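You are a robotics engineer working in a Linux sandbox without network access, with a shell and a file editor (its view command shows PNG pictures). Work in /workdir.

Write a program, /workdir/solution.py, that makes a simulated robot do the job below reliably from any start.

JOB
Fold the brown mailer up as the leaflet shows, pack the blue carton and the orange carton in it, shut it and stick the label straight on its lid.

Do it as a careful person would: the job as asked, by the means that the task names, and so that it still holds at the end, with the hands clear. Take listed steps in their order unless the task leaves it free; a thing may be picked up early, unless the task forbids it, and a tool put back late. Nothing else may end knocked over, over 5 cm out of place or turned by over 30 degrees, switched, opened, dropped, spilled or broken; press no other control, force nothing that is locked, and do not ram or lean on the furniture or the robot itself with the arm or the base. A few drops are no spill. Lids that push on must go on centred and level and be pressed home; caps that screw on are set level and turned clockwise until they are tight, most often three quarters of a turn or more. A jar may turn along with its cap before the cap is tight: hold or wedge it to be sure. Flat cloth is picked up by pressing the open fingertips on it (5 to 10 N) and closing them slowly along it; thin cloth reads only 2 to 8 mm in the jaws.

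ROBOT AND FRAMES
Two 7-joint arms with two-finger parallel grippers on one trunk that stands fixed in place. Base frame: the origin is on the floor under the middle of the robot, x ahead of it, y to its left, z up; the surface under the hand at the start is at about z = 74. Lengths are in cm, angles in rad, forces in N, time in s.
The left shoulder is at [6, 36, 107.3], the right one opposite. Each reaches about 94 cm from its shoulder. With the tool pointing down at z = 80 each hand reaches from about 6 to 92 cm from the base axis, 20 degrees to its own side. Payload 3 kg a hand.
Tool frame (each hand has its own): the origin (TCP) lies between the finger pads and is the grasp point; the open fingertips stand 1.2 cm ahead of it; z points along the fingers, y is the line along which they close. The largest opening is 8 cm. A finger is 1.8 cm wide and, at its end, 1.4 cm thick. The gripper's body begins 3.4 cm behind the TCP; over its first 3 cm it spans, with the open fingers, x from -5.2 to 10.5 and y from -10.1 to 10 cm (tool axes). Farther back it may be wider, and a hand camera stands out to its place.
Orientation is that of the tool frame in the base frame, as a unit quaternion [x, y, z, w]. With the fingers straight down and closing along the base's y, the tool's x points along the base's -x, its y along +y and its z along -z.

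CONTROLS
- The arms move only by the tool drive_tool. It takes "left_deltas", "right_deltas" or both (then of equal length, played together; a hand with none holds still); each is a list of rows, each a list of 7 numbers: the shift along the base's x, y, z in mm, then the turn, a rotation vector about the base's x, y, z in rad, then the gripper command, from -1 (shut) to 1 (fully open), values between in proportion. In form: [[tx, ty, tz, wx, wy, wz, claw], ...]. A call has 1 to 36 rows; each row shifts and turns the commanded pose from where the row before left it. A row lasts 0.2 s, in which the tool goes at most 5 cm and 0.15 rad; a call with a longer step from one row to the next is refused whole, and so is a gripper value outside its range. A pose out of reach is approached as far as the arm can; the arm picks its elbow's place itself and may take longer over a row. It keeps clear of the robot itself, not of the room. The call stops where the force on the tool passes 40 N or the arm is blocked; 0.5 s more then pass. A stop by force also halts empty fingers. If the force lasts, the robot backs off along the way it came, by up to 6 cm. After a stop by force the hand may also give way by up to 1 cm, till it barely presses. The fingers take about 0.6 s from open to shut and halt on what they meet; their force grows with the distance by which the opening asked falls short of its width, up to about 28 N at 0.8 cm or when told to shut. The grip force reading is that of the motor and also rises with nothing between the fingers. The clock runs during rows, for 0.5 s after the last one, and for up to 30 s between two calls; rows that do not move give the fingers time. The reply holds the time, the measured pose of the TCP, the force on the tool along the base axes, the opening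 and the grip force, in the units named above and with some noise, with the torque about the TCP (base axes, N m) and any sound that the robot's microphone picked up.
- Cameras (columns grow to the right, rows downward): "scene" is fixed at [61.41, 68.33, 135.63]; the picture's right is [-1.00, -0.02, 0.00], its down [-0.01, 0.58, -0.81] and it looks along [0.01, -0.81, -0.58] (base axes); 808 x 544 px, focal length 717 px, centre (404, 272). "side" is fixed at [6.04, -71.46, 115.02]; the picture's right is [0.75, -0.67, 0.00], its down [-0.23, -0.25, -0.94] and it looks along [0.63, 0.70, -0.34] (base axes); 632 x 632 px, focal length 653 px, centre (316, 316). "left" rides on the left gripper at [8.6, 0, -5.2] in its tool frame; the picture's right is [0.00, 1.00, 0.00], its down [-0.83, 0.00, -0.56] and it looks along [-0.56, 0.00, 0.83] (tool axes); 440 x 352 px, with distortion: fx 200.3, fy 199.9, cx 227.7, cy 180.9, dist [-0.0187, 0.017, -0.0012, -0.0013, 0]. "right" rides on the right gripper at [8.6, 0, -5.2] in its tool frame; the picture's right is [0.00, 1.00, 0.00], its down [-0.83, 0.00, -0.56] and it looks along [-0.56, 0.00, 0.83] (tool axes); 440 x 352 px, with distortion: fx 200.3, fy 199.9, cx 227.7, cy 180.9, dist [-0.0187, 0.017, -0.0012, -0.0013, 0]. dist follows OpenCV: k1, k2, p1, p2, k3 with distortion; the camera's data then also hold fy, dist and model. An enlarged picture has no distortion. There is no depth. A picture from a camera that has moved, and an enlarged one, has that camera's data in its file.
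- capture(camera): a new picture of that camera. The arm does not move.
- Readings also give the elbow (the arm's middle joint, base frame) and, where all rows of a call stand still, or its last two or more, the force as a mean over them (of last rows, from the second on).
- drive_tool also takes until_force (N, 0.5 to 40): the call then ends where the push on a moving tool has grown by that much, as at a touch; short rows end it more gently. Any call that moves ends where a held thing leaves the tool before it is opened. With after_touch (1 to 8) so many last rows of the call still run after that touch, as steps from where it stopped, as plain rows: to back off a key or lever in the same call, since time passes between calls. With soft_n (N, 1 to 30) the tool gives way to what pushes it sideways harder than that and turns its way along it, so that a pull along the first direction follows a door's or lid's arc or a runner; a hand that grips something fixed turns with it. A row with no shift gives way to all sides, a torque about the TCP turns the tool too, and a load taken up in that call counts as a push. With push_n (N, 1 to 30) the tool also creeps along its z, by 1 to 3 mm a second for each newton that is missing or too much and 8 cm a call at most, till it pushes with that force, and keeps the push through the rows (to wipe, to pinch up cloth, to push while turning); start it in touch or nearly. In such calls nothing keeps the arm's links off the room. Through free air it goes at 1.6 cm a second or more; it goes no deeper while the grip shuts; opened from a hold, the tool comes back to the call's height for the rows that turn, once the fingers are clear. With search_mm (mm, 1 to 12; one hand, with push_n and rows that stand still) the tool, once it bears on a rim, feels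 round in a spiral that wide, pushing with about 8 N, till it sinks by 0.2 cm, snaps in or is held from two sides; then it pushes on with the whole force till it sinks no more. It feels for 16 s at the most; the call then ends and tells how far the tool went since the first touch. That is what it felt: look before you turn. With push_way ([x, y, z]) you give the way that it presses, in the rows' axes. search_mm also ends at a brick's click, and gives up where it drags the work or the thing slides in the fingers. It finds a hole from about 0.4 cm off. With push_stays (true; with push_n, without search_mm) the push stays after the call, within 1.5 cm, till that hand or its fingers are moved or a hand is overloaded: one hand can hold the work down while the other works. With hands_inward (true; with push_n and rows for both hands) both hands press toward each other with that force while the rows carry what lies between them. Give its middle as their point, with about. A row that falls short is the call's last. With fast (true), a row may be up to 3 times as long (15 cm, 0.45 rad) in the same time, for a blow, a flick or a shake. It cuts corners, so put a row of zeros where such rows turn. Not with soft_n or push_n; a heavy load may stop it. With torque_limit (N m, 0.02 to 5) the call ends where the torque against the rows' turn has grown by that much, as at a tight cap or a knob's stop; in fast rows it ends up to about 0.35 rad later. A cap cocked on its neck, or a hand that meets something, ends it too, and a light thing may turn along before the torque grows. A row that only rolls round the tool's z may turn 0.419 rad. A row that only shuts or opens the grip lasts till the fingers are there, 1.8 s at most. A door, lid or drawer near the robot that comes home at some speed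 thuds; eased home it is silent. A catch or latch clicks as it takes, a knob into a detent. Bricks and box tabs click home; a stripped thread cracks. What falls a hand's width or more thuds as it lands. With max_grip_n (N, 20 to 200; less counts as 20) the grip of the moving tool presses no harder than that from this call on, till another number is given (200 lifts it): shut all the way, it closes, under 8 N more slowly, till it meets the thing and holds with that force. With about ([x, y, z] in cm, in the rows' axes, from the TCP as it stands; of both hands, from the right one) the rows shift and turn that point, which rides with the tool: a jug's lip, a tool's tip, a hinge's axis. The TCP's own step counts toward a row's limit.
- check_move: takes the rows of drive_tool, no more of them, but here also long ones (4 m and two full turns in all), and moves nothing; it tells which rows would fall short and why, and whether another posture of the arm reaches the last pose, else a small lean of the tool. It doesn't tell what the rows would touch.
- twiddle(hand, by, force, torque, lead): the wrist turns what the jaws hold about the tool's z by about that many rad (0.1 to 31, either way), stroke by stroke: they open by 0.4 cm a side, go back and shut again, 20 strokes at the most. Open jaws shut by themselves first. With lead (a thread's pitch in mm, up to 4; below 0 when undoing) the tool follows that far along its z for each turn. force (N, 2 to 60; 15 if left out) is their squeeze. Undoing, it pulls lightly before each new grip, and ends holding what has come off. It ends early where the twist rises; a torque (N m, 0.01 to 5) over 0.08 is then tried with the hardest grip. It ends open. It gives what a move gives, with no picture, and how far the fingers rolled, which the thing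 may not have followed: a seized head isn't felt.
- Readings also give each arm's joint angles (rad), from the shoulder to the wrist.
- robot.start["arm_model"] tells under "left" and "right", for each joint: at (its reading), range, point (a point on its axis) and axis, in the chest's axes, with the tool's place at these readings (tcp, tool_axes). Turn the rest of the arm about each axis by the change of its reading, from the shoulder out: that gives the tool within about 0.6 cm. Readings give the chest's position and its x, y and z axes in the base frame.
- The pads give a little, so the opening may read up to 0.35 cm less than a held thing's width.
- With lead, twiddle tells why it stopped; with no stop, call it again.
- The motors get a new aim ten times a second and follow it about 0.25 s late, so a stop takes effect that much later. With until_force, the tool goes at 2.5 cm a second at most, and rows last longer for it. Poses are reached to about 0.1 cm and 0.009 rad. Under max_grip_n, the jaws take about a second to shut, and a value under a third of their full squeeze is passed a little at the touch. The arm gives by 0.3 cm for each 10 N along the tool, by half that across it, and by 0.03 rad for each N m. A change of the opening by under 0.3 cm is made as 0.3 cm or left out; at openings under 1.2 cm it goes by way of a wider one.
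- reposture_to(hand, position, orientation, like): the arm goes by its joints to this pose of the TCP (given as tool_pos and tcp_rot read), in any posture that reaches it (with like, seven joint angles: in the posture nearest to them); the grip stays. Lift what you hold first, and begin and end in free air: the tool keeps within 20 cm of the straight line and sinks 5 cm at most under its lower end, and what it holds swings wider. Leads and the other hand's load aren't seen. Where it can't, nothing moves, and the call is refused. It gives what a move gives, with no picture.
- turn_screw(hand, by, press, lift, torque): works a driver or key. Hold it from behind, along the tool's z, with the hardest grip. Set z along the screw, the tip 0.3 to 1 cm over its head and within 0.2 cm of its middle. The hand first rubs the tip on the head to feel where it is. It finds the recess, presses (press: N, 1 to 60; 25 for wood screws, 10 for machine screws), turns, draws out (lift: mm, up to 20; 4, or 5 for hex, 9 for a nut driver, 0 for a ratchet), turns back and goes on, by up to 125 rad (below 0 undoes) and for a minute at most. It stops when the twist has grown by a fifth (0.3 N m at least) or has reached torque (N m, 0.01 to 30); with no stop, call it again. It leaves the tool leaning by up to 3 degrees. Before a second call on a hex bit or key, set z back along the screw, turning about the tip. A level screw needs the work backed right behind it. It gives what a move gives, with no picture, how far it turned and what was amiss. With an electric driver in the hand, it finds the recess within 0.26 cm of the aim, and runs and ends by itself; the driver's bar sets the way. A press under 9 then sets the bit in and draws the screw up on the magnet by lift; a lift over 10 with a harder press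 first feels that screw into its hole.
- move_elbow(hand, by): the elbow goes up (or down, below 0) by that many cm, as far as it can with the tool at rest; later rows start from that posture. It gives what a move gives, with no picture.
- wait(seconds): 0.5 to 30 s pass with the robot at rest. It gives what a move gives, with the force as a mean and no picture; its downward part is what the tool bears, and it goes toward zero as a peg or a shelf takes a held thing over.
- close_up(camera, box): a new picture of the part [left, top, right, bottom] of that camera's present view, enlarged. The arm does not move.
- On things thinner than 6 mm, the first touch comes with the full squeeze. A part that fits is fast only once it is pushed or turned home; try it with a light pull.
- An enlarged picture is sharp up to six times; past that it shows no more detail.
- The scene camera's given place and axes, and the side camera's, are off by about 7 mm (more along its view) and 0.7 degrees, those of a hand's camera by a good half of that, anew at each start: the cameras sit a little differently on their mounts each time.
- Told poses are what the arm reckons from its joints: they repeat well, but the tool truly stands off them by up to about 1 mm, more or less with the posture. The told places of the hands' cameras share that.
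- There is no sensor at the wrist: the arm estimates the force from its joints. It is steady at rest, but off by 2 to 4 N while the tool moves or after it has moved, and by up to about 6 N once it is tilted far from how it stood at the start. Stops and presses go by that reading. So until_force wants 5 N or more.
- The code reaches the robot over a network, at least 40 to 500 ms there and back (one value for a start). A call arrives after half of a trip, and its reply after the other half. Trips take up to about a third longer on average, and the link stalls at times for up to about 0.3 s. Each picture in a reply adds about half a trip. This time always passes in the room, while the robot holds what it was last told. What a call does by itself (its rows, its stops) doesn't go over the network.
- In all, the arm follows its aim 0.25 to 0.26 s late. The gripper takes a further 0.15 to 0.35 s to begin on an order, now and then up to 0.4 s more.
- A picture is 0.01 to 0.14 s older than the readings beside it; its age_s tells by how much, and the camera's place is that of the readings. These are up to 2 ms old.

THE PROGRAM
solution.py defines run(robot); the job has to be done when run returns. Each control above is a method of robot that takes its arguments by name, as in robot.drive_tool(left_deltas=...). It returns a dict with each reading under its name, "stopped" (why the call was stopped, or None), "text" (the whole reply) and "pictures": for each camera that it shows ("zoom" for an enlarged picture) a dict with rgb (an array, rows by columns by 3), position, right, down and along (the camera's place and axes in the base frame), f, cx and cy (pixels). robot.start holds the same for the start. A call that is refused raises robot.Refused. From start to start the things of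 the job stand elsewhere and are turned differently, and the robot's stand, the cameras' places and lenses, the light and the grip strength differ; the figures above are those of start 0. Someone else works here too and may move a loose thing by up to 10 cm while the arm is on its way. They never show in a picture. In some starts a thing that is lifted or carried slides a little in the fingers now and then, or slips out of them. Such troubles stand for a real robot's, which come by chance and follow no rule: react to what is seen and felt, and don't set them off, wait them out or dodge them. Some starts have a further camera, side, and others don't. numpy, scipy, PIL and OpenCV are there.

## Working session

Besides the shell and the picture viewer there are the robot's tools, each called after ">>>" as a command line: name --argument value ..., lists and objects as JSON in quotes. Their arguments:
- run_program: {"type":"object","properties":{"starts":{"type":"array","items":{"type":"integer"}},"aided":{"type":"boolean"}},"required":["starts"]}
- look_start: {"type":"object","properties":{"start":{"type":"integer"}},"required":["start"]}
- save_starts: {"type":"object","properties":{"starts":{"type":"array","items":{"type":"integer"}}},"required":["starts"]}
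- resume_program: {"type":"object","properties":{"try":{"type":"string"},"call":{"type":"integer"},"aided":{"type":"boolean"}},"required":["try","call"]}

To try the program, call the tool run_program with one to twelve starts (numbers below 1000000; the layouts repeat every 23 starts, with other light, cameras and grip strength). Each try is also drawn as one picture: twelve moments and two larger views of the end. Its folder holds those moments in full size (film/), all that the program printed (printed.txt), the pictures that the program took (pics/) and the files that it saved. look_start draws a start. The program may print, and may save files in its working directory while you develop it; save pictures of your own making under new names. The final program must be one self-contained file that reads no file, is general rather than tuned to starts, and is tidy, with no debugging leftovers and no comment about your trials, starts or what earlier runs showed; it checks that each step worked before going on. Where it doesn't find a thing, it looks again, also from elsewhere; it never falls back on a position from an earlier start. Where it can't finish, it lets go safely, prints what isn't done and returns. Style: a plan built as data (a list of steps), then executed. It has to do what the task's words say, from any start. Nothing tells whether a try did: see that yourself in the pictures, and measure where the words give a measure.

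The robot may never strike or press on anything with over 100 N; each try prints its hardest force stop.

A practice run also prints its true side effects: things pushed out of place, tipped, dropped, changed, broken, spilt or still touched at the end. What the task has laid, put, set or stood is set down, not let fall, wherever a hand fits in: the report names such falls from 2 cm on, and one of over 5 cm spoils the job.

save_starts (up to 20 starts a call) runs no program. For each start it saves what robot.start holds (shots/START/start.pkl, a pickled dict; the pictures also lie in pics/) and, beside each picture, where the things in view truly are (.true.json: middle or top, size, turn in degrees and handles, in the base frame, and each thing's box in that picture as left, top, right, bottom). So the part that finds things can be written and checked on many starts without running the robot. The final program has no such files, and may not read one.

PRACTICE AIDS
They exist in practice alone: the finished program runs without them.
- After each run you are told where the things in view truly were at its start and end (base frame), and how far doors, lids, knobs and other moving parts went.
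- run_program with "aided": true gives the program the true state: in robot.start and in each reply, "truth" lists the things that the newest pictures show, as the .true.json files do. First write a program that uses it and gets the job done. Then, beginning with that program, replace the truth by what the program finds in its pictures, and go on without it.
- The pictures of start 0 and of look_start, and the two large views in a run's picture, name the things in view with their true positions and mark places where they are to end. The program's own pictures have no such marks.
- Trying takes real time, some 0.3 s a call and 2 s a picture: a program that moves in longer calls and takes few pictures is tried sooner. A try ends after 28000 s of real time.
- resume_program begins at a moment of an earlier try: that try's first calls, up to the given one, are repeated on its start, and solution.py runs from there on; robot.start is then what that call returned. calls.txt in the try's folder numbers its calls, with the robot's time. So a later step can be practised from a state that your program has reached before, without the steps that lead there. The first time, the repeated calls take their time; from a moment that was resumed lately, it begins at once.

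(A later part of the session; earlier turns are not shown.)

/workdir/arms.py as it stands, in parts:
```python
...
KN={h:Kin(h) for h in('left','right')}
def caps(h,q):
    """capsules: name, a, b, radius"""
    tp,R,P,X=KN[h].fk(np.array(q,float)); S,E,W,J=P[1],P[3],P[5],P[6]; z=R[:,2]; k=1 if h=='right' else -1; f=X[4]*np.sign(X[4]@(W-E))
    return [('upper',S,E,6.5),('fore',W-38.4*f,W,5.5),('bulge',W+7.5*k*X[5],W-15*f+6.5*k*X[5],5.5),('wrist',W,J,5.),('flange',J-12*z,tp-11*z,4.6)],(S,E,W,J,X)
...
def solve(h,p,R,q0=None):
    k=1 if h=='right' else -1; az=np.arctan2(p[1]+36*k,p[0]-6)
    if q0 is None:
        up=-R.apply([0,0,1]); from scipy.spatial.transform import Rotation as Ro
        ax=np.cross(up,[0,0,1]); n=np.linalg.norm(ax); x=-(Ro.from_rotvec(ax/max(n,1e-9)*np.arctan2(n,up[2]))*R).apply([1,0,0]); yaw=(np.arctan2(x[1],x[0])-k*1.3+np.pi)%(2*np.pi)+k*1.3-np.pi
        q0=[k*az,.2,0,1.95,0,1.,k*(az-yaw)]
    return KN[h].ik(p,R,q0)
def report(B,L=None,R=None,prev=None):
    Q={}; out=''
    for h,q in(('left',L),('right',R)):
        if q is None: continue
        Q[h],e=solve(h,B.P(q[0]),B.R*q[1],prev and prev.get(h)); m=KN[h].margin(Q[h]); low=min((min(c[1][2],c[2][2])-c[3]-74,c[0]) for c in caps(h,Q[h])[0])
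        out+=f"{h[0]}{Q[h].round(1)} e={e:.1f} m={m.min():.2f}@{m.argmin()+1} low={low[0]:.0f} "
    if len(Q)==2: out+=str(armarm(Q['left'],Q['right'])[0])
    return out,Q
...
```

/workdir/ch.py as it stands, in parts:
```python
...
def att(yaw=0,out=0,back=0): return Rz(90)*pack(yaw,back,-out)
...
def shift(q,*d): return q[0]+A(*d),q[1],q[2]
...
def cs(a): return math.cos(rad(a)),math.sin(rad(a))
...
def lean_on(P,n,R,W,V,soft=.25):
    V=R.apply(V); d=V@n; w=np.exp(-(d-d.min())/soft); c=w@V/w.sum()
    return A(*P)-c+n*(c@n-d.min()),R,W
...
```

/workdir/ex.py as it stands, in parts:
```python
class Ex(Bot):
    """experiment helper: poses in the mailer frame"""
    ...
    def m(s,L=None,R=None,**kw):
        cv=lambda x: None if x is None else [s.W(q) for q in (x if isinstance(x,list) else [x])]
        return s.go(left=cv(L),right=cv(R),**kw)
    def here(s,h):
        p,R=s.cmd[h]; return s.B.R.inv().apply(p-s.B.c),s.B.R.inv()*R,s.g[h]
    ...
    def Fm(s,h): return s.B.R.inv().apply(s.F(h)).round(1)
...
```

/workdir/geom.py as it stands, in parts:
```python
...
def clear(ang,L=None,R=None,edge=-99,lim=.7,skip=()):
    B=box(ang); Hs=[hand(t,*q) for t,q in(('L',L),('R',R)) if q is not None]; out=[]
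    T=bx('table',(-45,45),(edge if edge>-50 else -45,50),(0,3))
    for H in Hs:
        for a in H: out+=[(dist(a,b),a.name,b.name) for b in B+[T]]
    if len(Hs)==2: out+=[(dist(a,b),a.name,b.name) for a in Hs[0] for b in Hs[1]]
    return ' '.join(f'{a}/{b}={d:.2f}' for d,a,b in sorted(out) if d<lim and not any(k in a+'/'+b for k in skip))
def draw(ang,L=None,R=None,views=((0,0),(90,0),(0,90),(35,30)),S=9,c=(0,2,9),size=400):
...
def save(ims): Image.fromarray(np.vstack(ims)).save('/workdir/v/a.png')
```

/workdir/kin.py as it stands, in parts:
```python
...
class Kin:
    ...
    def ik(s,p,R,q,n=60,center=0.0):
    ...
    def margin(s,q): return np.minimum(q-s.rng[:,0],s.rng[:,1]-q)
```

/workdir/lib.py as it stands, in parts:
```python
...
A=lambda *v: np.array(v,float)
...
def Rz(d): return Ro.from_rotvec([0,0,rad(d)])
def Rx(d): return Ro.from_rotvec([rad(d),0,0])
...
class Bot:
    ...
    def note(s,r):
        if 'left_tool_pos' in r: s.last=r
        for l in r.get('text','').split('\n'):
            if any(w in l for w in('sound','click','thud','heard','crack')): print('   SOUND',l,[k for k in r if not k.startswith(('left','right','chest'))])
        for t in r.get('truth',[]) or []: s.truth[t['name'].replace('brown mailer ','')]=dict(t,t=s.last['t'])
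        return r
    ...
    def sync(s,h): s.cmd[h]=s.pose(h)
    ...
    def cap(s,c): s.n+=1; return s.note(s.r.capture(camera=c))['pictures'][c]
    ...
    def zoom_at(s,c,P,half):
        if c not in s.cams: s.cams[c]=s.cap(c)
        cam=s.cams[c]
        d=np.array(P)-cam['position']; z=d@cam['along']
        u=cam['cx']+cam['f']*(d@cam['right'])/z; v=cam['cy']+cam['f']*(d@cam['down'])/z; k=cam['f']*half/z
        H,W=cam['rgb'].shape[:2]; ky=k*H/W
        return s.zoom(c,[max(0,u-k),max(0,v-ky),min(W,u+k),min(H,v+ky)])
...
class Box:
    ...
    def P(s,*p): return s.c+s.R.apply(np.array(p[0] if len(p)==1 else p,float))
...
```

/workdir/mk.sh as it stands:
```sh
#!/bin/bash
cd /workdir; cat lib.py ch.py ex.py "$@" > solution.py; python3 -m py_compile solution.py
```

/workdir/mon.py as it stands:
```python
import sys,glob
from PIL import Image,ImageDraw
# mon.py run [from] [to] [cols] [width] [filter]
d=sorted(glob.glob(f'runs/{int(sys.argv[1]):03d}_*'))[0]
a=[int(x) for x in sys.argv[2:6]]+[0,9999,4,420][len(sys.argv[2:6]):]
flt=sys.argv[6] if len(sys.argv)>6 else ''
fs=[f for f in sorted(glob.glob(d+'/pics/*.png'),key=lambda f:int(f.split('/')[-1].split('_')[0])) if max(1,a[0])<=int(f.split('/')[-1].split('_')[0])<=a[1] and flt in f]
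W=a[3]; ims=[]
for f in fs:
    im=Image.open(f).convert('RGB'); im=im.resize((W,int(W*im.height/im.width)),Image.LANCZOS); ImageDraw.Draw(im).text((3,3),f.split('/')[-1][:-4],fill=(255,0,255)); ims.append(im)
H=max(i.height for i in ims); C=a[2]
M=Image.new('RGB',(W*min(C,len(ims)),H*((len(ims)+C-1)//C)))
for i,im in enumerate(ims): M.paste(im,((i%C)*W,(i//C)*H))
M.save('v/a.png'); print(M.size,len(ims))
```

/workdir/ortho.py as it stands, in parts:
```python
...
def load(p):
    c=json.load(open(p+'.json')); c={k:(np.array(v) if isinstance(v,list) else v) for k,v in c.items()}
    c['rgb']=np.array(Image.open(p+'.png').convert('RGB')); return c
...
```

>>> resume_program --try "064_start2" --call 230 --aided true

```text
start 2: the program crashed; ended at 544 s after 1 calls; force stops 0; side effects: none; picture: runs/066_start2/film.png
truly, at the start (base frame, cm): brown mailer middle [58.9, -1.4, 74.1], turned -84.0 degrees; blue carton middle [77.7, -18.1, 75.1], turned 65.0 degrees; brown mailer inside top [59.3, -1.3, 74.3], turned -84.0 degrees; orange carton middle [58.6, -36.2, 75.1], turned 85.0 degrees; label middle [63.8, 31.1, 81.5], turned -115.0 degrees; brown mailer right front ear middle [52.2, -13.0, 74.1], turned to -0.0 degrees (shut 90.0, open 0.0); brown mailer right inner wall middle [60.7, -18.7, 74.1], turned to 0.0 degrees (shut 90.0, open 0.0); brown mailer right wall top middle [60.4, -15.8, 74.1], turned to 0.0 degrees (shut 90.0, open 0.0); brown mailer right outer wall middle [60.1, -12.8, 74.1], turned to -0.0 degrees (shut 90.0, open 0.0); label feeder middle [67.9, 29.1, 77.7], turned -115.0 degrees; brown mailer front wall middle [50.9, -2.2, 74.1], turned to 0.0 degrees (shut 90.0, open 0.0); brown mailer right back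 ear middle [67.9, -11.3, 74.1], turned to 0.0 degrees (shut 90.0, open 0.0); brown mailer left inner wall middle [57.0, 15.9, 74.1], turned to 0.0 degrees (shut 90.0, open 0.0); brown mailer back wall middle [66.9, -0.5, 74.1], turned to -0.0 degrees (shut 90.0, open 0.0); brown mailer left wall top middle [57.3, 13.0, 74.1], turned to 0.0 degrees (shut 90.0, open 0.0); brown mailer left back ear middle [65.6, 10.3, 74.1], turned to 0.0 degrees (shut 90.0, open 0.0)
truly, at the end (base frame, cm): label middle [63.8, 31.1, 81.5], turned -115.0 degrees; brown mailer right wall top middle [57.5, -5.7, 79.5], turned to 78.8 degrees (shut 90.0, open 0.0); brown mailer right outer wall middle [57.4, -6.0, 76.8], turned to 89.6 degrees (shut 90.0, open 0.0); brown mailer right inner wall middle [57.5, -5.3, 77.0], turned to 100.3 degrees (shut 90.0, open 0.0); brown mailer right lid wing middle [57.5, -4.9, 77.4], turned to 88.8 degrees (shut 90.0, open 0.0); brown mailer back wall middle [63.0, 2.8, 76.8], turned to 91.1 degrees (shut 90.0, open 0.0); brown mailer left wall top middle [57.8, 11.4, 79.5], turned to 90.4 degrees (shut 90.0, open 0.0); brown mailer lid middle [57.7, 2.9, 79.3], turned to 90.1 degrees (shut 90.0, open 0.0); brown mailer left lid wing middle [57.7, 10.6, 77.4], turned to 88.7 degrees (shut 90.0, open 0.0); brown mailer left outer wall middle [57.8, 11.7, 76.8], turned to 89.5 degrees (shut 90.0, open 0.0); brown mailer left inner wall middle [57.8, 11.0, 76.8], turned to 88.8 degrees (shut 90.0, open 0.0); brown mailer tuck flap middle [52.5, 3.0, 76.9], turned to 89.4 degrees (shut 90.0, open 0.0); brown mailer front wall middle [52.2, 3.0, 76.8], turned to 89.3 degrees (shut 90.0, open 0.0); label feeder middle [67.9, 29.1, 77.7], turned -115.0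 degrees; leaflet middle [98.5, -6.0, 87.3], turned -97.0 degrees
truly, parts that move: brown mailer right front ear turns from 90 (shut) to 0 (open) degrees: -0 at the start, -0 to -0 on the way, -0 at the end; brown mailer right inner wall turns from 90 (shut) to 0 (open) degrees: 0 at the start, 0 to 100.3 on the way, 100.3 at the end; brown mailer right wall top turns from 90 (shut) to 0 (open) degrees: 0 at the start, 0 to 78.8 on the way, 78.8 at the end; brown mailer right outer wall turns from 90 (shut) to 0 (open) degrees: -0 at the start, -0 to 89.6 on the way, 89.6 at the end; brown mailer front wall turns from 90 (shut) to 0 (open) degrees: 0 at the start, 0 to 89.3 on the way, 89.3 at the end; brown mailer right back ear turns from 90 (shut) to 0 (open) degrees: 0 at the start, 0 to 0 on the way, 0 at the end; brown mailer left inner wall turns from 90 (shut) to 0 (open) degrees: 0 at the start, 0 to 88.8 on the way, 88.8 at the end; brown mailer back wall turns from 90 (shut) to 0 (open) degrees: -0 at the start, -0 to 91.1 on the way, 91.1 at the end
Traceback (most recent call last):
  File "solution.py", line 351, in run
    b=Ex(robot); b.cap('side'); b.fix(); b.m(R=(A(30,0,22),att(0,20),0)); b.cap('scene')
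                                ~~~~~^^
  File "solution.py", line 213, in fix
    def fix(s): s.B=truebox(s); return s.B
                    ~~~~~~~^^^
  File "solution.py", line 100, in truebox
    m=b.truth['brown mailer']; return Box(m['centre'],m['yaw'])
      ~~~~~~~^^^^^^^^^^^^^^^^
KeyError: 'brown mailer'
```

```bash
cd /workdir; python3 mon.py 66 291 999 3 520
```

```text
Traceback (most recent call last):
  File "/workdir/mon.py", line 11, in <module>
    H=max(i.height for i in ims); C=a[2]
ValueError: max() iterable argument is empty
```

View /workdir/v/a.png

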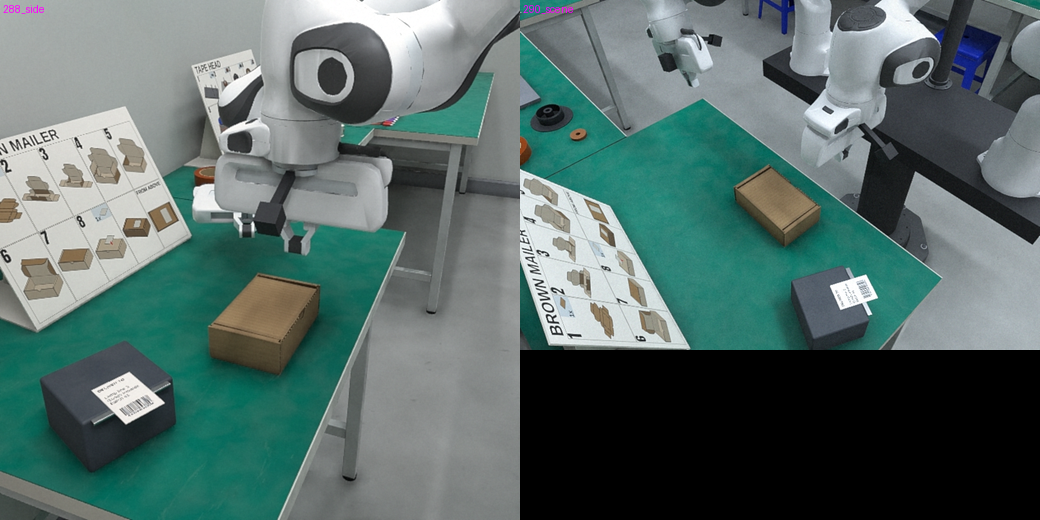

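```bash
cd /workdir; cat > t9.py <<'E'
exec(open('lib.py').read()); exec(open('ch.py').read())
import arms, json, glob
for s in range(23):
    T={}
    for f in glob.glob(f'shots/{s}/pics/*.true.json'):
        for t in json.load(open(f))['things']: T[t['name']]=t
    t=T.get('label')
    if not t: print(s,'no label',list(T)[:3]); continue
    Lb=Box(t['centre'],t['yaw']); o=f"{s:2d} {t['centre'][:2]} {t['yaw']:5.0f} "
    for h,yaws in(('left',(-180,0)),('right',(0,180))):
      for yaw in yaws:
        o+=f' |{h[0]}{yaw}'
        for lean in(35,45,55):
            R=Rx(lean)*att(yaw+90 if h=='right' else yaw+90); q,e=arms.solve(h,Lb.P(0,-3.5,7.5),Lb.R*R); m=arms.KN[h].margin(q); o+=f" {m.min():.1f}@{m.argmin()+1}" if e<.1 else '  --- '
    print(o)
print((Rx(45)*att(90)).apply(Z))
E
python3 t9.py
```

```text
 0 [69.2, 24.1]   -77  |l-180 0.3@6 0.1@6  ---  |l0 0.0@7 0.0@7  ---  |r0 0.6@2 0.6@2 0.5@2 |r180 0.0@7 0.0@7 0.0@7
 1 [70.2, 33.8]   -70  |l-180 0.3@6 0.1@6  ---  |l0 0.3@6 0.0@6 0.4@5 |r0  ---   ---   ---  |r180  ---   ---   --- 
 2 [63.8, 31.1]  -115  |l-180 0.2@6  ---   ---  |l0 0.2@6  ---   ---  |r0  ---   ---   ---  |r180  ---   ---   --- 
 3 [79.2, 35.7]  -124  |l-180 0.7@7 0.2@7 0.0@7 |l0 0.7@6 0.6@6 0.4@6 |r0  ---   ---   ---  |r180  ---   ---   --- 
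 4 [74.3, 19.5]   -61  |l-180 0.8@6 0.8@6 0.9@2 |l0 0.6@7 0.8@6 0.9@2 |r0 0.6@2 0.5@6 0.3@6 |r180 0.1@7 0.0@7 0.0@7
 5 [59.9, 14.6]  -105  |l-180 0.1@6  ---   ---  |l0 0.1@6  ---   ---  |r0 0.9@2 0.9@2 0.8@2 |r180  ---   ---   --- 
 6 [71.3, 21.8]   -62  |l-180 0.7@6 0.7@6 0.9@6 |l0 0.7@7 0.8@6 0.9@6 |r0 0.6@2 0.6@6 0.3@6 |r180 0.0@7 0.0@7 0.0@7
 7 [79.9, 20.9]   -65  |l-180 0.8@6 0.7@6 0.6@6 |l0 0.4@7 0.7@6 0.7@6 |r0  ---  0.3@2 0.3@2 |r180  ---  0.0@7 0.0@7
 8 [72.6, 34.2]  -109  |l-180 0.3@6 0.1@6  ---  |l0 0.3@6 0.1@6  ---  |r0  ---   ---   ---  |r180  ---   ---   --- 
 9 [69.1, 9.8]  -121  |l-180 0.3@6 0.0@6  ---  |l0 0.3@6 0.0@6  ---  |r0 0.7@2 0.7@2 0.7@2 |r180 0.7@7 0.7@2 0.7@2
10 [85.3, 29.4]   -62  |l-180 0.8@6 0.7@6 0.5@2 |l0 0.2@7 0.6@7 0.6@2 |r0  ---   ---   ---  |r180  ---   ---   --- 
11 [71.6, 24.4]   -99  |l-180 0.3@6  ---   ---  |l0 0.3@6  ---   ---  |r0  ---   ---  0.3@2 |r180  ---   ---   --- 
12 [72.2, 15.6]   -84  |l-180 0.4@6 0.2@6 0.1@6 |l0 0.0@7 0.0@7 0.0@7 |r0 0.7@2 0.7@2 0.5@2 |r180 0.0@7 0.0@7 0.0@7
13 [71.5, 21.4]   -89  |l-180 0.3@6 0.1@6  ---  |l0 0.0@7 0.0@7  ---  |r0 0.6@2 0.5@2 0.5@2 |r180  ---   ---   --- 
14 [68.5, 27.0]   -58  |l-180 0.7@6 0.8@6 0.9@4 |l0 0.7@6 0.8@6 0.9@4 |r0 0.6@2 0.6@2 0.4@6 |r180 0.0@7 0.0@7 0.0@7
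15 [51.9, 32.8]   -68  |l-180 0.5@4 0.4@4 0.3@4 |l0 0.5@4 0.4@4 0.4@4 |r0 0.7@2 0.7@2 0.6@2 |r180 0.0@7 0.0@7 0.0@7
16 [50.4, 23.8]   -70  |l-180 0.5@4 0.4@4 0.4@4 |l0 0.5@4 0.4@4 0.4@4 |r0 0.7@6 0.6@6 0.4@6 |r180 0.0@7 0.0@7 0.0@7
17 [76.5, 32.0]   -88  |l-180 0.3@6 0.1@6  ---  |l0 0.2@7 0.1@6  ---  |r0  ---   ---   ---  |r180  ---   ---   --- 
18 [87.8, 42.0]  -114  |l-180 0.8@2 0.6@6 0.4@7 |l0 0.8@2 0.6@6 0.5@6 |r0  ---   ---   ---  |r180  ---   ---   --- 
19 [49.9, 9.8]   -65  |l-180 0.6@4 0.6@4 0.6@4 |l0 0.6@4 0.6@4 0.6@4 |r0 0.3@6 0.1@6  ---  |r180 0.0@7 0.0@7  --- 
20 [60.0, 31.5]  -106  |l-180 0.0@6  ---   ---  |l0 0.0@6  ---   ---  |r0  ---   ---   ---  |r180  ---   ---   --- 
21 [71.6, 23.8]   -76  |l-180 0.4@6 0.2@6 0.0@6 |l0 0.0@7 0.0@7 0.0@7 |r0 0.5@2 0.5@2 0.4@2 |r180 0.0@7 0.0@7 0.0@7
22 [77.3, 30.5]   -93  |l-180 0.4@6 0.1@6  ---  |l0 0.4@6 0.1@6  ---  |r0  ---   ---   ---  |r180  ---   ---   --- 
[ 0.    0.71 -0.71]
```

```bash
cd /workdir; cat > t9.py <<'E'
exec(open('lib.py').read()); exec(open('ch.py').read())
import arms, json, glob
def best(h,p,R):
    K=arms.KN[h]; out=[]
    az=np.arctan2(p[1]-36,p[0]-6)
    for q3 in(0,-.6,.6):
      for q5 in(-2.4,-1.4,0,1.4,2.4):
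        for q7 in(-2.5,-.7,1):
            q,e=K.ik(p,R,[-az-q3*.8,.3,q3,2,q5,.6,q7],n=40,center=.05)
            if e<.2:
                low=min(min(c[1][2],c[2][2])-c[3]-74 for c in arms.caps(h,q)[0]); out.append((round(min(K.margin(q).min(),.5)-.1*abs(q[2]),2),round(low),q.round(1).tolist()))
    return max(out) if out else None
for s in (2,5,11,13,15,18,19,20,10,9):
    T={}
    for f in glob.glob(f'shots/{s}/pics/*.true.json'):
        for t in json.load(open(f))['things']: T[t['name']]=t
    t=T.get('label'); Lb=Box(t['centre'],t['yaw']); print(f"{s:2d} {t['centre'][:2]} {t['yaw']:5.0f} ")
    for yaw in(-90,90):
        R=Rx(58)*att(yaw); print('   ',yaw,best('left',Lb.P(0,-3.5,7.5),Lb.R*R))
for c in((52,3),(58,3),(64,3),(58,-8)):
  for yaw in(-90,90):
    Lb=Box(c,-90); R=Rx(52)*att(yaw); print(c,yaw,best('left',Lb.P(3,-3.5,7.5),Lb.R*R))
E
python3 t9.py
```

```text
 2 [63.8, 31.1]  -115 
    -90 (np.float64(0.29), 8, [-0.1, 0.4, 0.1, 2.3, 2.5, 0.7, 1.8])
    90 (np.float64(0.32), 8, [-0.0, 0.4, 0.0, 2.4, 2.5, 0.7, -1.3])
 5 [59.9, 14.6]  -105 
    -90 None
    90 None
11 [71.6, 24.4]   -99 
    -90 (np.float64(-0.1), 8, [1.5, 1.4, -1.2, 2.1, 2.8, 0.7, -3.2])
    90 None
13 [71.5, 21.4]   -89 
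    -90 (np.float64(0.19), 8, [0.2, 0.6, 0.1, 2.0, -2.7, 0.5, 1.3])
    90 (np.float64(0.19), 8, [0.2, 0.6, 0.1, 2.0, -2.7, 0.5, -1.9])
15 [51.9, 32.8]   -68 
    -90 (np.float64(0.33), 8, [0.2, 0.2, 0.0, 2.7, -2.4, 0.9, 1.4])
    90 (np.float64(0.33), 8, [0.3, 0.2, -0.0, 2.7, -2.4, 0.9, -1.7])
18 [87.8, 42.0]  -114 
    -90 (np.float64(0.3), 8, [-0.8, 1.3, 1.0, 1.6, 0.4, -0.1, -3.1])
    90 (np.float64(0.5), 8, [-0.1, 0.9, -0.0, 1.4, 1.9, 0.5, -0.7])
19 [49.9, 9.8]   -65 
    -90 (np.float64(0.5), 8, [0.8, 0.4, 0.0, 2.4, -1.7, 1.0, 1.2])
    90 (np.float64(0.5), 8, [0.9, 0.4, -0.0, 2.4, -1.6, 0.9, -2.0])
20 [60.0, 31.5]  -106 
    -90 (np.float64(0.05), 8, [0.1, 0.4, -0.0, 2.5, 2.8, 0.7, 1.7])
    90 (np.float64(0.05), 8, [0.1, 0.4, -0.0, 2.5, 2.8, 0.7, -1.4])
10 [85.3, 29.4]   -62 
    -90 (np.float64(0.5), 8, [0.2, 0.9, 0.0, 1.5, -1.9, 0.6, 0.7])
    90 (np.float64(0.5), 8, [0.1, 0.9, 0.0, 1.5, -1.9, 0.6, -2.4])
 9 [69.1, 9.8]  -121 
    -90 (np.float64(0.03), 8, [0.4, 0.6, -0.0, 2.0, 2.8, 0.5, 1.8])
    90 (np.float64(0.05), 8, [1.1, 0.8, -0.7, 2.0, 2.7, 0.6, -0.8])
(52, 3) -90 (np.float64(0.5), 9, [0.8, 0.5, 0.0, 2.3, -2.0, 0.7, 1.1])
(52, 3) 90 (np.float64(0.5), 9, [0.8, 0.5, -0.0, 2.3, -2.0, 0.7, -2.1])
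(58, 3) -90 (np.float64(0.5), 9, [0.7, 0.5, 0.0, 2.1, -2.0, 0.6, 1.0])
(58, 3) 90 (np.float64(0.5), 9, [0.7, 0.5, 0.0, 2.1, -2.0, 0.6, -2.1])
(64, 3) -90 (np.float64(0.5), 9, [0.7, 0.6, -0.0, 2.0, -2.0, 0.5, 0.9])
(64, 3) 90 (np.float64(0.5), 9, [0.7, 0.6, -0.0, 2.0, -2.0, 0.5, -2.2])
(58, -8) -90 (np.float64(0.5), 9, [0.9, 0.7, -0.0, 1.9, -1.7, 0.6, 0.8])
(58, -8) 90 (np.float64(0.5), 9, [0.9, 0.7, -0.0, 1.9, -1.7, 0.6, -2.3])
```

```bash
cd /workdir; cat > e25.py <<'E'
def run(robot):
    b=Ex(robot); b.B=Box((57.6,2.9),-91); b.m(R=(A(30,0,22),att(0,20),0)); b.cap('side')
    Lb=b.B=Box((63.8,31.1),-115); lam=33; c,s=cs(lam); R=Rx(lam)*att(-90); n=A(0,c,s)
    def see(tag):
        b.zoom_at('side',Lb.P(0,-2,8.5),7); t=b.truth.get('label'); print(tag,t and (Lb.R.inv().apply(A(*t['centre'])-Lb.c),t['yaw'],t['tilt'],t['t']==b.last['t']),b.Fm('left'),b.last['left_grip_width'],b.last['left_grasp_force'],b.last['left_joint angles'])
    P=lambda y,z,W:(A(0,y,z)+W/2*n,R,W)
    b.m(L=[P(-8,20,2.8),P(-8,7.6,2.8)]); see('front')
    b.m(L=P(-3.9,7.6,2.8),v=5); see('at')
    b.m(L=P(-3.5,8.3,1.6),v=2,hold=2); see('half')
    b.m(L=P(-3.3,8.6,0),v=2,hold=3); see('shut')
    b.m(L=P(-3.5,10,0),v=2); see('up')
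    b.m(L=P(-4,12,0),v=2); see('up')
    b.m(L=P(-5,15,0),v=2); see('up')
    b.m(L=P(-6,18,0),v=2); b.zoom_at('side',Lb.P(0,-4,14),8); b.cap('left'); print(b.truth['label'])
E
./mk.sh s1.py s2.py e25.py
```

```text
(no output)
```

>>> resume_program --try "064_start2" --call 230 --aided true

```text
start 2: the program ran to its end; ended at 569 s after 20 calls; force stops 0; side effects: pk label is still touched; picture: runs/067_start2/film.png
truly, at the start (base frame, cm): brown mailer middle [58.9, -1.4, 74.1], turned -84.0 degrees; blue carton middle [77.7, -18.1, 75.1], turned 65.0 degrees; brown mailer inside top [59.3, -1.3, 74.3], turned -84.0 degrees; orange carton middle [58.6, -36.2, 75.1], turned 85.0 degrees; label middle [63.8, 31.1, 81.5], turned -115.0 degrees; brown mailer right front ear middle [52.2, -13.0, 74.1], turned to -0.0 degrees (shut 90.0, open 0.0); brown mailer right inner wall middle [60.7, -18.7, 74.1], turned to 0.0 degrees (shut 90.0, open 0.0); brown mailer right wall top middle [60.4, -15.8, 74.1], turned to 0.0 degrees (shut 90.0, open 0.0); brown mailer right outer wall middle [60.1, -12.8, 74.1], turned to -0.0 degrees (shut 90.0, open 0.0); label feeder middle [67.9, 29.1, 77.7], turned -115.0 degrees; brown mailer front wall middle [50.9, -2.2, 74.1], turned to 0.0 degrees (shut 90.0, open 0.0); brown mailer right back ear middle [67.9, -11.3, 74.1], turned to 0.0 degrees (shut 90.0, open 0.0); brown mailer left inner wall middle [57.0, 15.9, 74.1], turned to 0.0 degrees (shut 90.0, open 0.0); brown mailer back wall middle [66.9, -0.5, 74.1], turned to -0.0 degrees (shut 90.0, open 0.0); brown mailer left wall top middle [57.3, 13.0, 74.1], turned to 0.0 degrees (shut 90.0, open 0.0); brown mailer left back ear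 middle [65.6, 10.3, 74.1], turned to 0.0 degrees (shut 90.0, open 0.0)
truly, at the end (base frame, cm): label middle [60.3, 32.8, 88.6], turned -115.0 degrees; label feeder middle [67.9, 29.2, 77.7], turned -115.0 degrees; brown mailer left wall top middle [57.8, 11.4, 79.5], turned to 90.4 degrees (shut 90.0, open 0.0); brown mailer left outer wall middle [57.8, 11.7, 76.8], turned to 89.5 degrees (shut 90.0, open 0.0); brown mailer right wall top middle [57.5, -5.7, 79.5], turned to 78.8 degrees (shut 90.0, open 0.0); brown mailer left inner wall middle [57.8, 11.0, 76.8], turned to 88.8 degrees (shut 90.0, open 0.0); brown mailer left lid wing middle [57.7, 10.6, 77.4], turned to 88.7 degrees (shut 90.0, open 0.0); brown mailer right outer wall middle [57.4, -6.0, 76.8], turned to 89.6 degrees (shut 90.0, open 0.0); brown mailer right inner wall middle [57.5, -5.3, 77.0], turned to 100.3 degrees (shut 90.0, open 0.0); brown mailer right lid wing middle [57.5, -4.9, 77.4], turned to 88.8 degrees (shut 90.0, open 0.0); brown mailer lid middle [57.7, 2.9, 79.3], turned to 90.1 degrees (shut 90.0, open 0.0); brown mailer tuck flap middle [52.5, 3.0, 76.9], turned to 89.4 degrees (shut 90.0, open 0.0); brown mailer back wall middle [63.0, 2.8, 76.8], turned to 91.1 degrees (shut 90.0, open 0.0); brown mailer front wall middle [52.2, 3.0, 76.8], turned to 89.3 degrees (shut 90.0, open 0.0); brake ring middle [80.5, -55.7, 74.5], turned -90.0 degrees
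truly, parts that move: brown mailer right front ear turns from 90 (shut) to 0 (open) degrees: -0 at the start, -0 to -0 on the way, -0 at the end; brown mailer right inner wall turns from 90 (shut) to 0 (open) degrees: 0 at the start, 0 to 100.3 on the way, 100.3 at the end; brown mailer right wall top turns from 90 (shut) to 0 (open) degrees: 0 at the start, 0 to 78.8 on the way, 78.8 at the end; brown mailer right outer wall turns from 90 (shut) to 0 (open) degrees: -0 at the start, -0 to 89.6 on the way, 89.6 at the end; brown mailer front wall turns from 90 (shut) to 0 (open) degrees: 0 at the start, 0 to 89.3 on the way, 89.3 at the end; brown mailer right back ear turns from 90 (shut) to 0 (open) degrees: 0 at the start, 0 to 0 on the way, 0 at the end; brown mailer left inner wall turns from 90 (shut) to 0 (open) degrees: 0 at the start, 0 to 88.8 on the way, 88.8 at the end; brown mailer back wall turns from 90 (shut) to 0 (open) degrees: -0 at the start, -0 to 91.1 on the way, 91.1 at the end
front (array([0. , 0. , 7.5]), -115.0, 0, True) [-1.6  0.1  0.9] 2.81 0.1 [0.922, 0.508, -0.805, 2.372, 2.012, 0.483, -3.634]
at (array([0. , 0. , 7.5]), -115.0, 0, True) [-0.5  0.4  1.7] 2.81 0.1 [0.895, 0.581, -0.761, 2.262, 1.957, 0.473, -3.52]
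half (array([-0.04,  0.09,  8.  ]), -115.0, 0, True) [-0.2 -0.2  1.7] 1.6 0.1 [0.899, 0.567, -0.764, 2.267, 1.946, 0.466, -3.515]
shut (array([0.01, 0.22, 8.2 ]), -115.0, 0, True) [-0.4 -0.5 13.1] 0.49 20.1 [0.906, 0.546, -0.775, 2.286, 1.967, 0.468, -3.547]
up (array([ 0.04, -0.09,  8.6 ]), -115.0, 1, True) [-0.3  0.9  2.3] 0.03 19.2 [0.915, 0.517, -0.782, 2.299, 1.916, 0.449, -3.51]
up (array([-0.02, -0.89,  9.6 ]), -115.0, 33, True) [-1.3  1.5  1.4] 0.03 20.0 [0.932, 0.443, -0.803, 2.33, 1.843, 0.414, -3.47]
up (array([ 0.01, -2.86, 11.5 ]), -115.0, 59, True) [-0.3  1.1  2.1] 0.03 20.4 [0.965, 0.319, -0.836, 2.386, 1.719, 0.349, -3.398]
{'name': 'label', 'centre': [60.3, 32.8, 88.6], 'size': [5.0, 7.5, 0.0], 'yaw': -115.0, 'tilt': 60, 'foot_top_z': [85.3, 91.8], 't': 568.2}
```

```bash
cd /workdir; python3 mon.py 67 289 999 5 380
```

```text
(1900, 1140) 11
```

View /workdir/v/a.png

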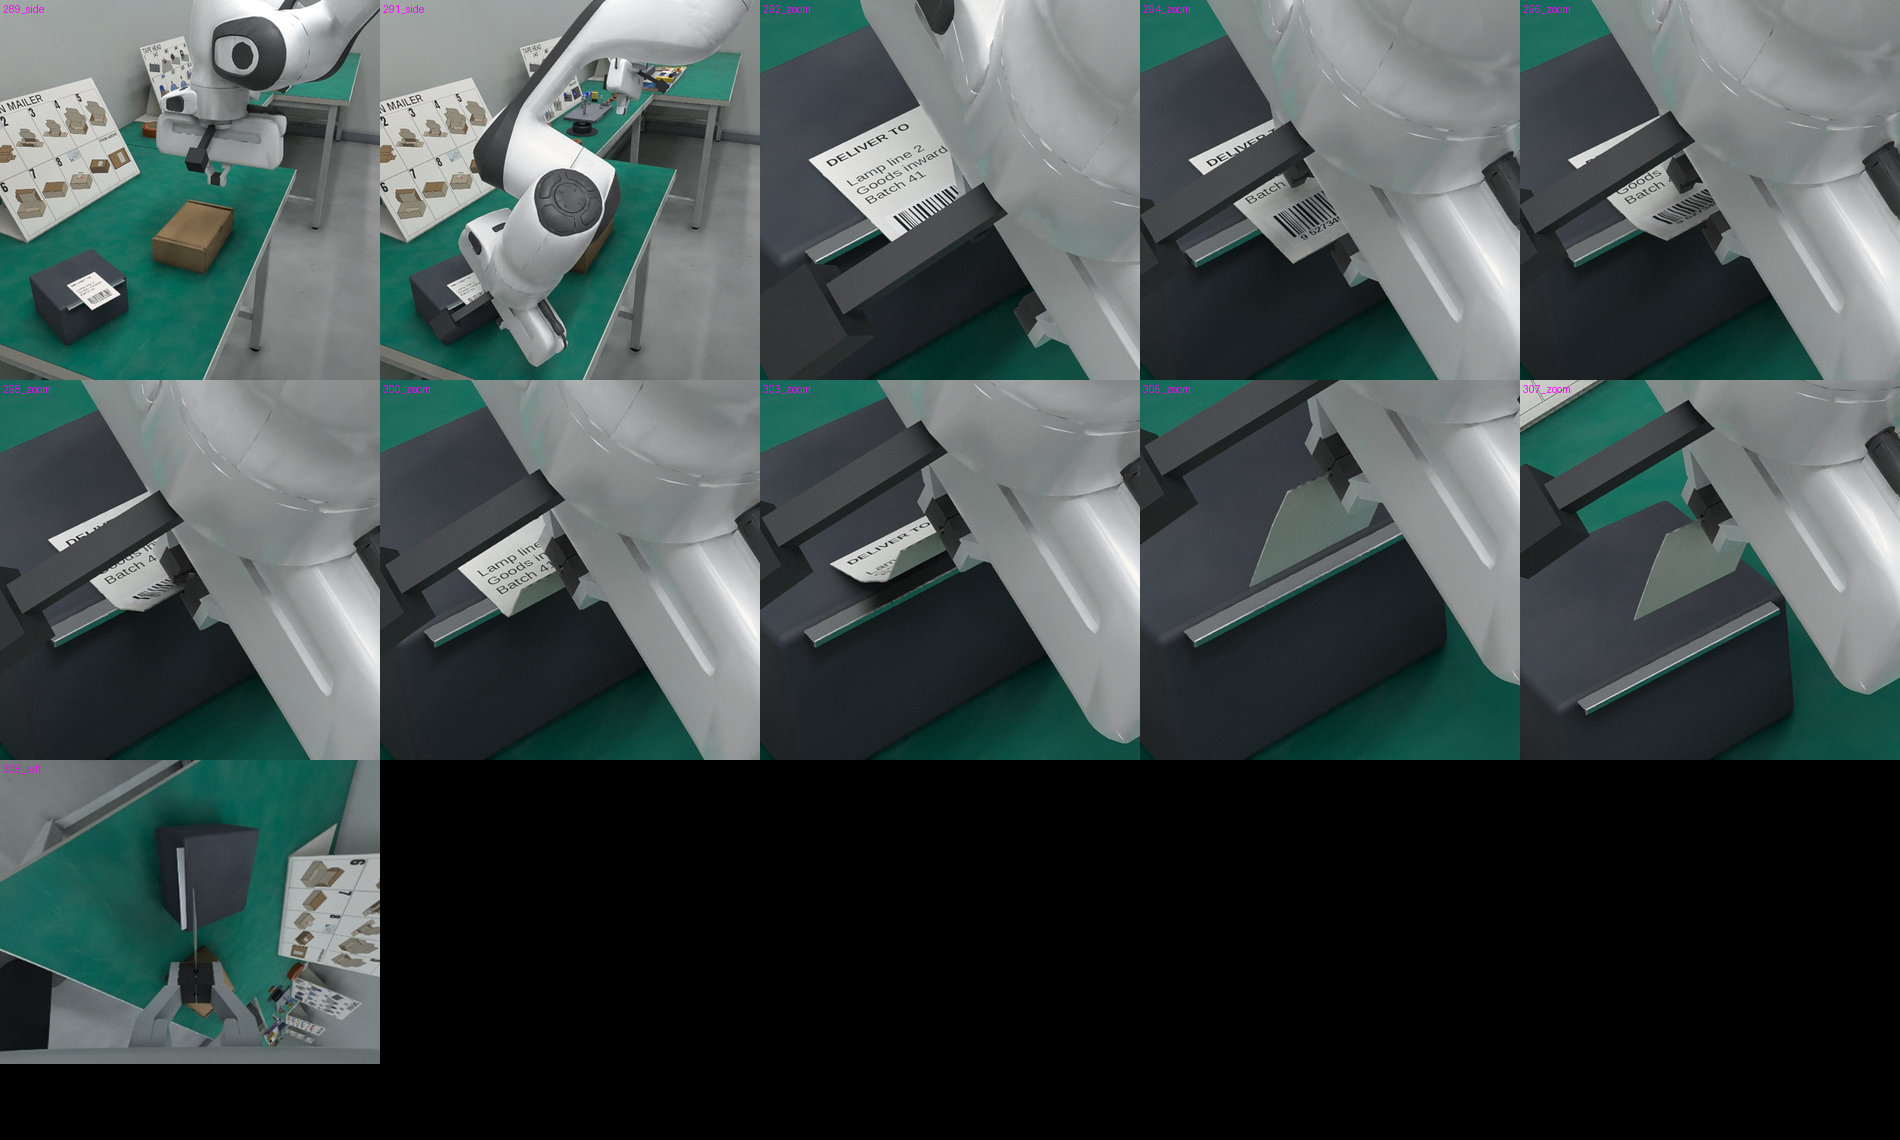

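```bash
cd /workdir
cat >> ch.py <<'E'
def lay(s,lam=42,x=3):
    """left hand with the label: s=0 far end touches the lid, s=1 laid down"""
    c,sn=cs(lam); a=A(x,3.75-7.7*sn,5.6+7.7*c); z=1.2*c+1.35*sn+.15; free=z/c; e=A(x,-3.95+free*(1-sn),5.6+z)
    return a+(e-a)*s,Rx(lam)*att(-90),0
def dab(y,x=3,z=0): R=Rz(25)*att(-90,55,0); return lean_on(A(x,y,5.58+z),Z,R,0,RODV,.3)
E
cat > t8.py <<'E'
exec(open('lib.py').read()); exec(open('ch.py').read())
import geom, arms
a=dict(fw=90,bw=90,rfe=90,rbe=90,lfe=90,lbe=90,row=90,rwt=90,riw=90,low=90,lwt=90,liw=90,rlw=88,llw=88,l=90,tf=90)
B=Box((57.6,2.9),-90); L=lay(1); ims=[]
for y in(2.5,1):
  S=dab(y); print(L[0],geom.clear(a,L,S,lim=2,skip=('tip','shin/','root/'))); print('   ',arms.report(B,L,S)[0]); ims.append(geom.draw(a,L,S))
geom.save(ims)
E
python3 t8.py; tail -2 runs/067_start2/calls.txt
```

```text
[ 3.   -3.08  7.55] Lbody/Rcam=-0.59 Rblk/row=0.38 Rblk/rwt=0.53 Rblk/bw=0.66 Lbody/Rarm=0.66 Rblk/rbe=0.70 Rblk/rlw=0.95 Lblk/Rbody=0.95 Rshin-/l=1.03 Rshin+/l=1.03 Rblk/riw=1.04 Rblk/l=1.14 Rshin+/bw=1.18 Lshin-/l=1.44 Lshin-/fw=1.59 Lshin-/tf=1.64 Rshin-/rlw=1.81 Rshin-/rwt=1.84 Rshin-/riw=1.90 Rroot-/l=1.91 Rroot+/l=1.91 Rroot-/rwt=1.99
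    l[ 1.6  0.9 -1.   2.1 -1.4 -0.1  0.9] e=0.0 m=0.43@6 low=10 r[0.2 0.8 0.2 1.7 1.  1.  0.8] e=0.0 m=0.92@2 low=8 (7.8, 'wrist', 'wrist')
[ 3.   -3.08  7.55] Lbody/Rcam=-1.71 Lbody/Rarm=-0.28 Rblk/row=-0.03 Rblk/rwt=0.01 Rblk/bw=0.19 Rblk/rbe=0.21 Rblk/riw=0.40 Lblk/Rbody=0.55 Rblk/rlw=0.65 Rblk/l=0.66 Rshin-/l=1.03 Rshin+/l=1.03 Lshin-/l=1.44 Lshin-/fw=1.59 Rshin+/bw=1.64 Lshin-/tf=1.64 Rshin-/rlw=1.81 Rshin-/rwt=1.84 Lshin+/Rroot-=1.88 Lshin+/Rshin-=1.89 Rshin-/riw=1.90 Rroot-/l=1.91 Rroot+/l=1.91 Lpilot/Rcam=1.99 Rroot-/rwt=1.99
    l[ 1.6  0.9 -1.   2.1 -1.4 -0.1  0.9] e=0.0 m=0.43@6 low=10 r[0.2 0.8 0.2 1.8 1.  1.  0.8] e=0.0 m=0.95@2 low=8 (6.5, 'wrist', 'wrist')
249 568.5 s close_up
250 569.0 s capture
```

```bash
cd /workdir; sed -i '$d' ch.py; cat >> ch.py <<'E'
def dab(y,x=3,z=0,yaw=20,out=45): R=Rz(yaw)*att(90,out,0); return lean_on(A(x,y,5.58+z),Z,R,0,RODV,.3)
E
cat > t8.py <<'E'
exec(open('lib.py').read()); exec(open('ch.py').read())
import geom, arms
a=dict(fw=90,bw=90,rfe=90,rbe=90,lfe=90,lbe=90,row=90,rwt=90,riw=90,low=90,lwt=90,liw=90,rlw=88,llw=88,l=90,tf=90)
B=Box((57.6,2.9),-90); L=lay(1); ims=[]
for y,yaw,out in((2.5,20,45),(1.5,20,45),(1.5,30,45),(1.5,30,52),(1.5,40,45)):
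  S=dab(y,yaw=yaw,out=out); print(y,yaw,out,geom.clear(a,L,S,lim=2,skip=('tip','shin/','root/','/l','/fw','/tf'))); print('   ',arms.report(B,L,S)[0])
E
python3 t8.py
```

```text
2.5 20 45 Lblk/Rbody=-0.46 Lbody/Rblk=0.52 Rshin-/bw=1.42 Lroot+/Rbody=1.83
    l[ 1.6  0.9 -1.   2.1 -1.4 -0.1  0.9] e=0.0 m=0.43@6 low=10 r[ 0.2  0.7  0.3  1.8  0.9  0.8 -2.2] e=0.0 m=0.99@2 low=9 (5.9, 'wrist', 'wrist')
1.5 20 45 Lblk/Rbody=-0.75 Lbody/Rblk=0.04 Lroot+/Rbody=1.58 Rshin-/bw=1.68 Lbody/Rbody=1.70 Lshin+/Rbody=1.76 Lshin+/Rroot+=1.94 Lshin+/Rshin+=1.96
    l[ 1.6  0.9 -1.   2.1 -1.4 -0.1  0.9] e=0.0 m=0.43@6 low=10 r[ 0.2  0.7  0.3  1.8  0.9  0.8 -2.2] e=0.0 m=1.01@2 low=9 (5.1, 'wrist', 'wrist')
1.5 30 45 Lbody/Rblk=0.22 Lblk/Rbody=0.46 Rshin-/bw=1.67 Lroot+/Rbody=1.97
    l[ 1.6  0.9 -1.   2.1 -1.4 -0.1  0.9] e=0.0 m=0.43@6 low=10 r[ 0.2  0.8  0.2  1.7  0.8  1.  -2.3] e=0.0 m=0.97@2 low=9 (6.1, 'wrist', 'wrist')
1.5 30 52 Lbody/Rblk=0.77 Lblk/Rbody=0.91 Rshin-/bw=1.48 Rshin+/rlw=1.83 Rshin+/rwt=1.96
    l[ 1.6  0.9 -1.   2.1 -1.4 -0.1  0.9] e=0.0 m=0.43@6 low=10 r[ 0.2  0.8  0.2  1.7  0.9  1.1 -2.3] e=0.0 m=0.93@2 low=8 (7.0, 'wrist', 'wrist')
1.5 40 45 Lbody/Rblk=0.41 Lblk/Rbody=1.36 Rshin-/bw=1.66
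    l[ 1.6  0.9 -1.   2.1 -1.4 -0.1  0.9] e=0.0 m=0.43@6 low=10 r[ 0.3  0.8  0.2  1.6  0.7  1.1 -2.3] e=0.0 m=0.92@2 low=9 (6.9, 'wrist', 'wrist')
```

```bash
cd /workdir; cat > e26.py <<'E'
def run(robot):
    b=Ex(robot); b.g['left']=b.g['right']=0; B=b.B=Box((57.6,2.9),-91)
    def see(tag):
        b.zoom_at('side',B.P(3,0,7),8); t=b.truth.get('label'); print(tag,t and (B.R.inv().apply(A(*t['centre'])-B.c),t['yaw']-B.yaw,t['tilt'],t['foot_top_z'],t['t']==b.last['t']),b.Fm('left'),b.Fm('right'),b.a('l'))
    p,R,W=b.W(shift(lay(0),0,0,8))
    r=b.note(robot.reposture_to(hand='left',position=list(map(float,p)),orientation=list(map(float,R.as_quat())),like=[.7,.3,0,2.1,-2,.5,1.])); b.sync('left'); b.yaw['left']=-180; print(r['t'],r['left_joint angles'])
    b.m(L=shift(lay(0),0,0,1),v=8); see('over')
    b.m(L=lay(.15),v=3); see('.15'); b.m(L=lay(.6),v=3); see('.6'); b.m(L=lay(1),v=3); see('1')
    D=lambda y,z,x=3: dab(y,x,z,35,52)
    b.m(R=[shift(D(2.5,2),16,6,8),shift(D(2.5,2),6,3,2),D(2.5,1)],v=20); b.m(R=D(2.5,-.25),v=2,hold=3); see('pressed')
    b.m(L=shift(lay(1),0,.74*.7,.67*.7)[:2]+(1.4,),v=2,hold=3); see('open')
    q=b.here('left')
    for d in(1,2,3.5): b.m(L=shift(q,0,-d,0),v=2); see(f'back {d}')
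    b.m(L=shift(q,0,-8,5),v=10); b.m(R=D(2.5,2),v=5); b.m(R=shift(D(2.5,2),8,3,4)); see('free'); print(b.last['left_joint angles'])
E
./mk.sh s1.py s2.py e26.py
```

```text
(no output)
```

>>> resume_program --try "067_start2" --call 250 --aided true

```text
start 2: the program crashed; ended at 570 s after 1 calls; force stops 0; side effects: pk label is still touched; picture: runs/068_start2/film.png
truly, at the start (base frame, cm): brown mailer middle [58.9, -1.4, 74.1], turned -84.0 degrees; blue carton middle [77.7, -18.1, 75.1], turned 65.0 degrees; brown mailer inside top [59.3, -1.3, 74.3], turned -84.0 degrees; orange carton middle [58.6, -36.2, 75.1], turned 85.0 degrees; label middle [63.8, 31.1, 81.5], turned -115.0 degrees; brown mailer right front ear middle [52.2, -13.0, 74.1], turned to -0.0 degrees (shut 90.0, open 0.0); brown mailer right inner wall middle [60.7, -18.7, 74.1], turned to 0.0 degrees (shut 90.0, open 0.0); brown mailer right wall top middle [60.4, -15.8, 74.1], turned to 0.0 degrees (shut 90.0, open 0.0); brown mailer right outer wall middle [60.1, -12.8, 74.1], turned to -0.0 degrees (shut 90.0, open 0.0); label feeder middle [67.9, 29.1, 77.7], turned -115.0 degrees; brown mailer front wall middle [50.9, -2.2, 74.1], turned to 0.0 degrees (shut 90.0, open 0.0); brown mailer right back ear middle [67.9, -11.3, 74.1], turned to 0.0 degrees (shut 90.0, open 0.0); brown mailer left inner wall middle [57.0, 15.9, 74.1], turned to 0.0 degrees (shut 90.0, open 0.0); brown mailer back wall middle [66.9, -0.5, 74.1], turned to -0.0 degrees (shut 90.0, open 0.0); brown mailer left wall top middle [57.3, 13.0, 74.1], turned to 0.0 degrees (shut 90.0, open 0.0); brown mailer left back ear middle [65.6, 10.3, 74.1], turned to 0.0 degrees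 (shut 90.0, open 0.0)
truly, at the end (base frame, cm): label middle [60.3, 32.8, 88.6], turned -115.0 degrees; label feeder middle [67.9, 29.2, 77.7], turned -115.0 degrees; brown mailer left wall top middle [57.8, 11.4, 79.5], turned to 90.4 degrees (shut 90.0, open 0.0); brown mailer left outer wall middle [57.8, 11.7, 76.8], turned to 89.5 degrees (shut 90.0, open 0.0); brown mailer right wall top middle [57.5, -5.7, 79.5], turned to 78.8 degrees (shut 90.0, open 0.0); brown mailer left inner wall middle [57.8, 11.0, 76.8], turned to 88.8 degrees (shut 90.0, open 0.0); brown mailer left lid wing middle [57.7, 10.6, 77.4], turned to 88.7 degrees (shut 90.0, open 0.0); brown mailer right outer wall middle [57.4, -6.0, 76.8], turned to 89.6 degrees (shut 90.0, open 0.0); brown mailer right inner wall middle [57.5, -5.3, 77.0], turned to 100.3 degrees (shut 90.0, open 0.0); brown mailer right lid wing middle [57.5, -4.9, 77.4], turned to 88.8 degrees (shut 90.0, open 0.0); brown mailer lid middle [57.7, 2.9, 79.3], turned to 90.1 degrees (shut 90.0, open 0.0); brown mailer tuck flap middle [52.5, 3.0, 76.9], turned to 89.4 degrees (shut 90.0, open 0.0); brown mailer back wall middle [63.0, 2.8, 76.8], turned to 91.1 degrees (shut 90.0, open 0.0); brown mailer front wall middle [52.2, 3.0, 76.8], turned to 89.3 degrees (shut 90.0, open 0.0); brake ring middle [80.5, -55.7, 74.5], turned -90.0 degrees
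truly, parts that move: brown mailer right front ear turns from 90 (shut) to 0 (open) degrees: -0 at the start, -0 to -0 on the way, -0 at the end; brown mailer right inner wall turns from 90 (shut) to 0 (open) degrees: 0 at the start, 0 to 100.3 on the way, 100.3 at the end; brown mailer right wall top turns from 90 (shut) to 0 (open) degrees: 0 at the start, 0 to 78.8 on the way, 78.8 at the end; brown mailer right outer wall turns from 90 (shut) to 0 (open) degrees: -0 at the start, -0 to 89.6 on the way, 89.6 at the end; brown mailer front wall turns from 90 (shut) to 0 (open) degrees: 0 at the start, 0 to 89.3 on the way, 89.3 at the end; brown mailer right back ear turns from 90 (shut) to 0 (open) degrees: 0 at the start, 0 to 0 on the way, 0 at the end; brown mailer left inner wall turns from 90 (shut) to 0 (open) degrees: 0 at the start, 0 to 88.8 on the way, 88.8 at the end; brown mailer back wall turns from 90 (shut) to 0 (open) degrees: -0 at the start, -0 to 91.1 on the way, 91.1 at the end
Traceback (most recent call last):
  File "solution.py", line 360, in run
    r=b.note(robot.reposture_to(hand='left',position=list(map(float,p)),orientation=list(map(float,R.as_quat())),like=[.7,.3,0,2.1,-2,.5,1.])); b.sync('left'); b.yaw['left']=-180; print(r['t'],r['left_joint angles'])
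             ~~~~~~~~~~~~~~~~~~^^^^^^^^^^^^^^^^^^^^^^^^^^^^^^^^^^^^^^^^^^^^^^^^^^^^^^^^^^^^^^^^^^^^^^^^^^^^^^^^^^^^^^^^^^^^^^^^^^^^^^^^^^^^^^
Refused: it found no way there; nothing moved
```

```bash
cd /workdir; python3 - <<'E'
s=open('e26.py').read()
i=s.index("    p,R,W=b.W("); j=s.index("    b.m(L=shift(lay(0),0,0,1)")
s=s[:i]+"    b.m(L=[(A(-18,-4,21),att(-90),0),(A(0,-3,21),att(-90),0),shift(lay(0),0,0,6)]); print(b.last['left_joint angles'])\n"+s[j:]
open('e26.py','w').write(s)
E
sed -i 's/def lay(s,lam=42/def lay(s,lam=38/' ch.py; ./mk.sh s1.py s2.py e26.py
```

```text
(no output)
```

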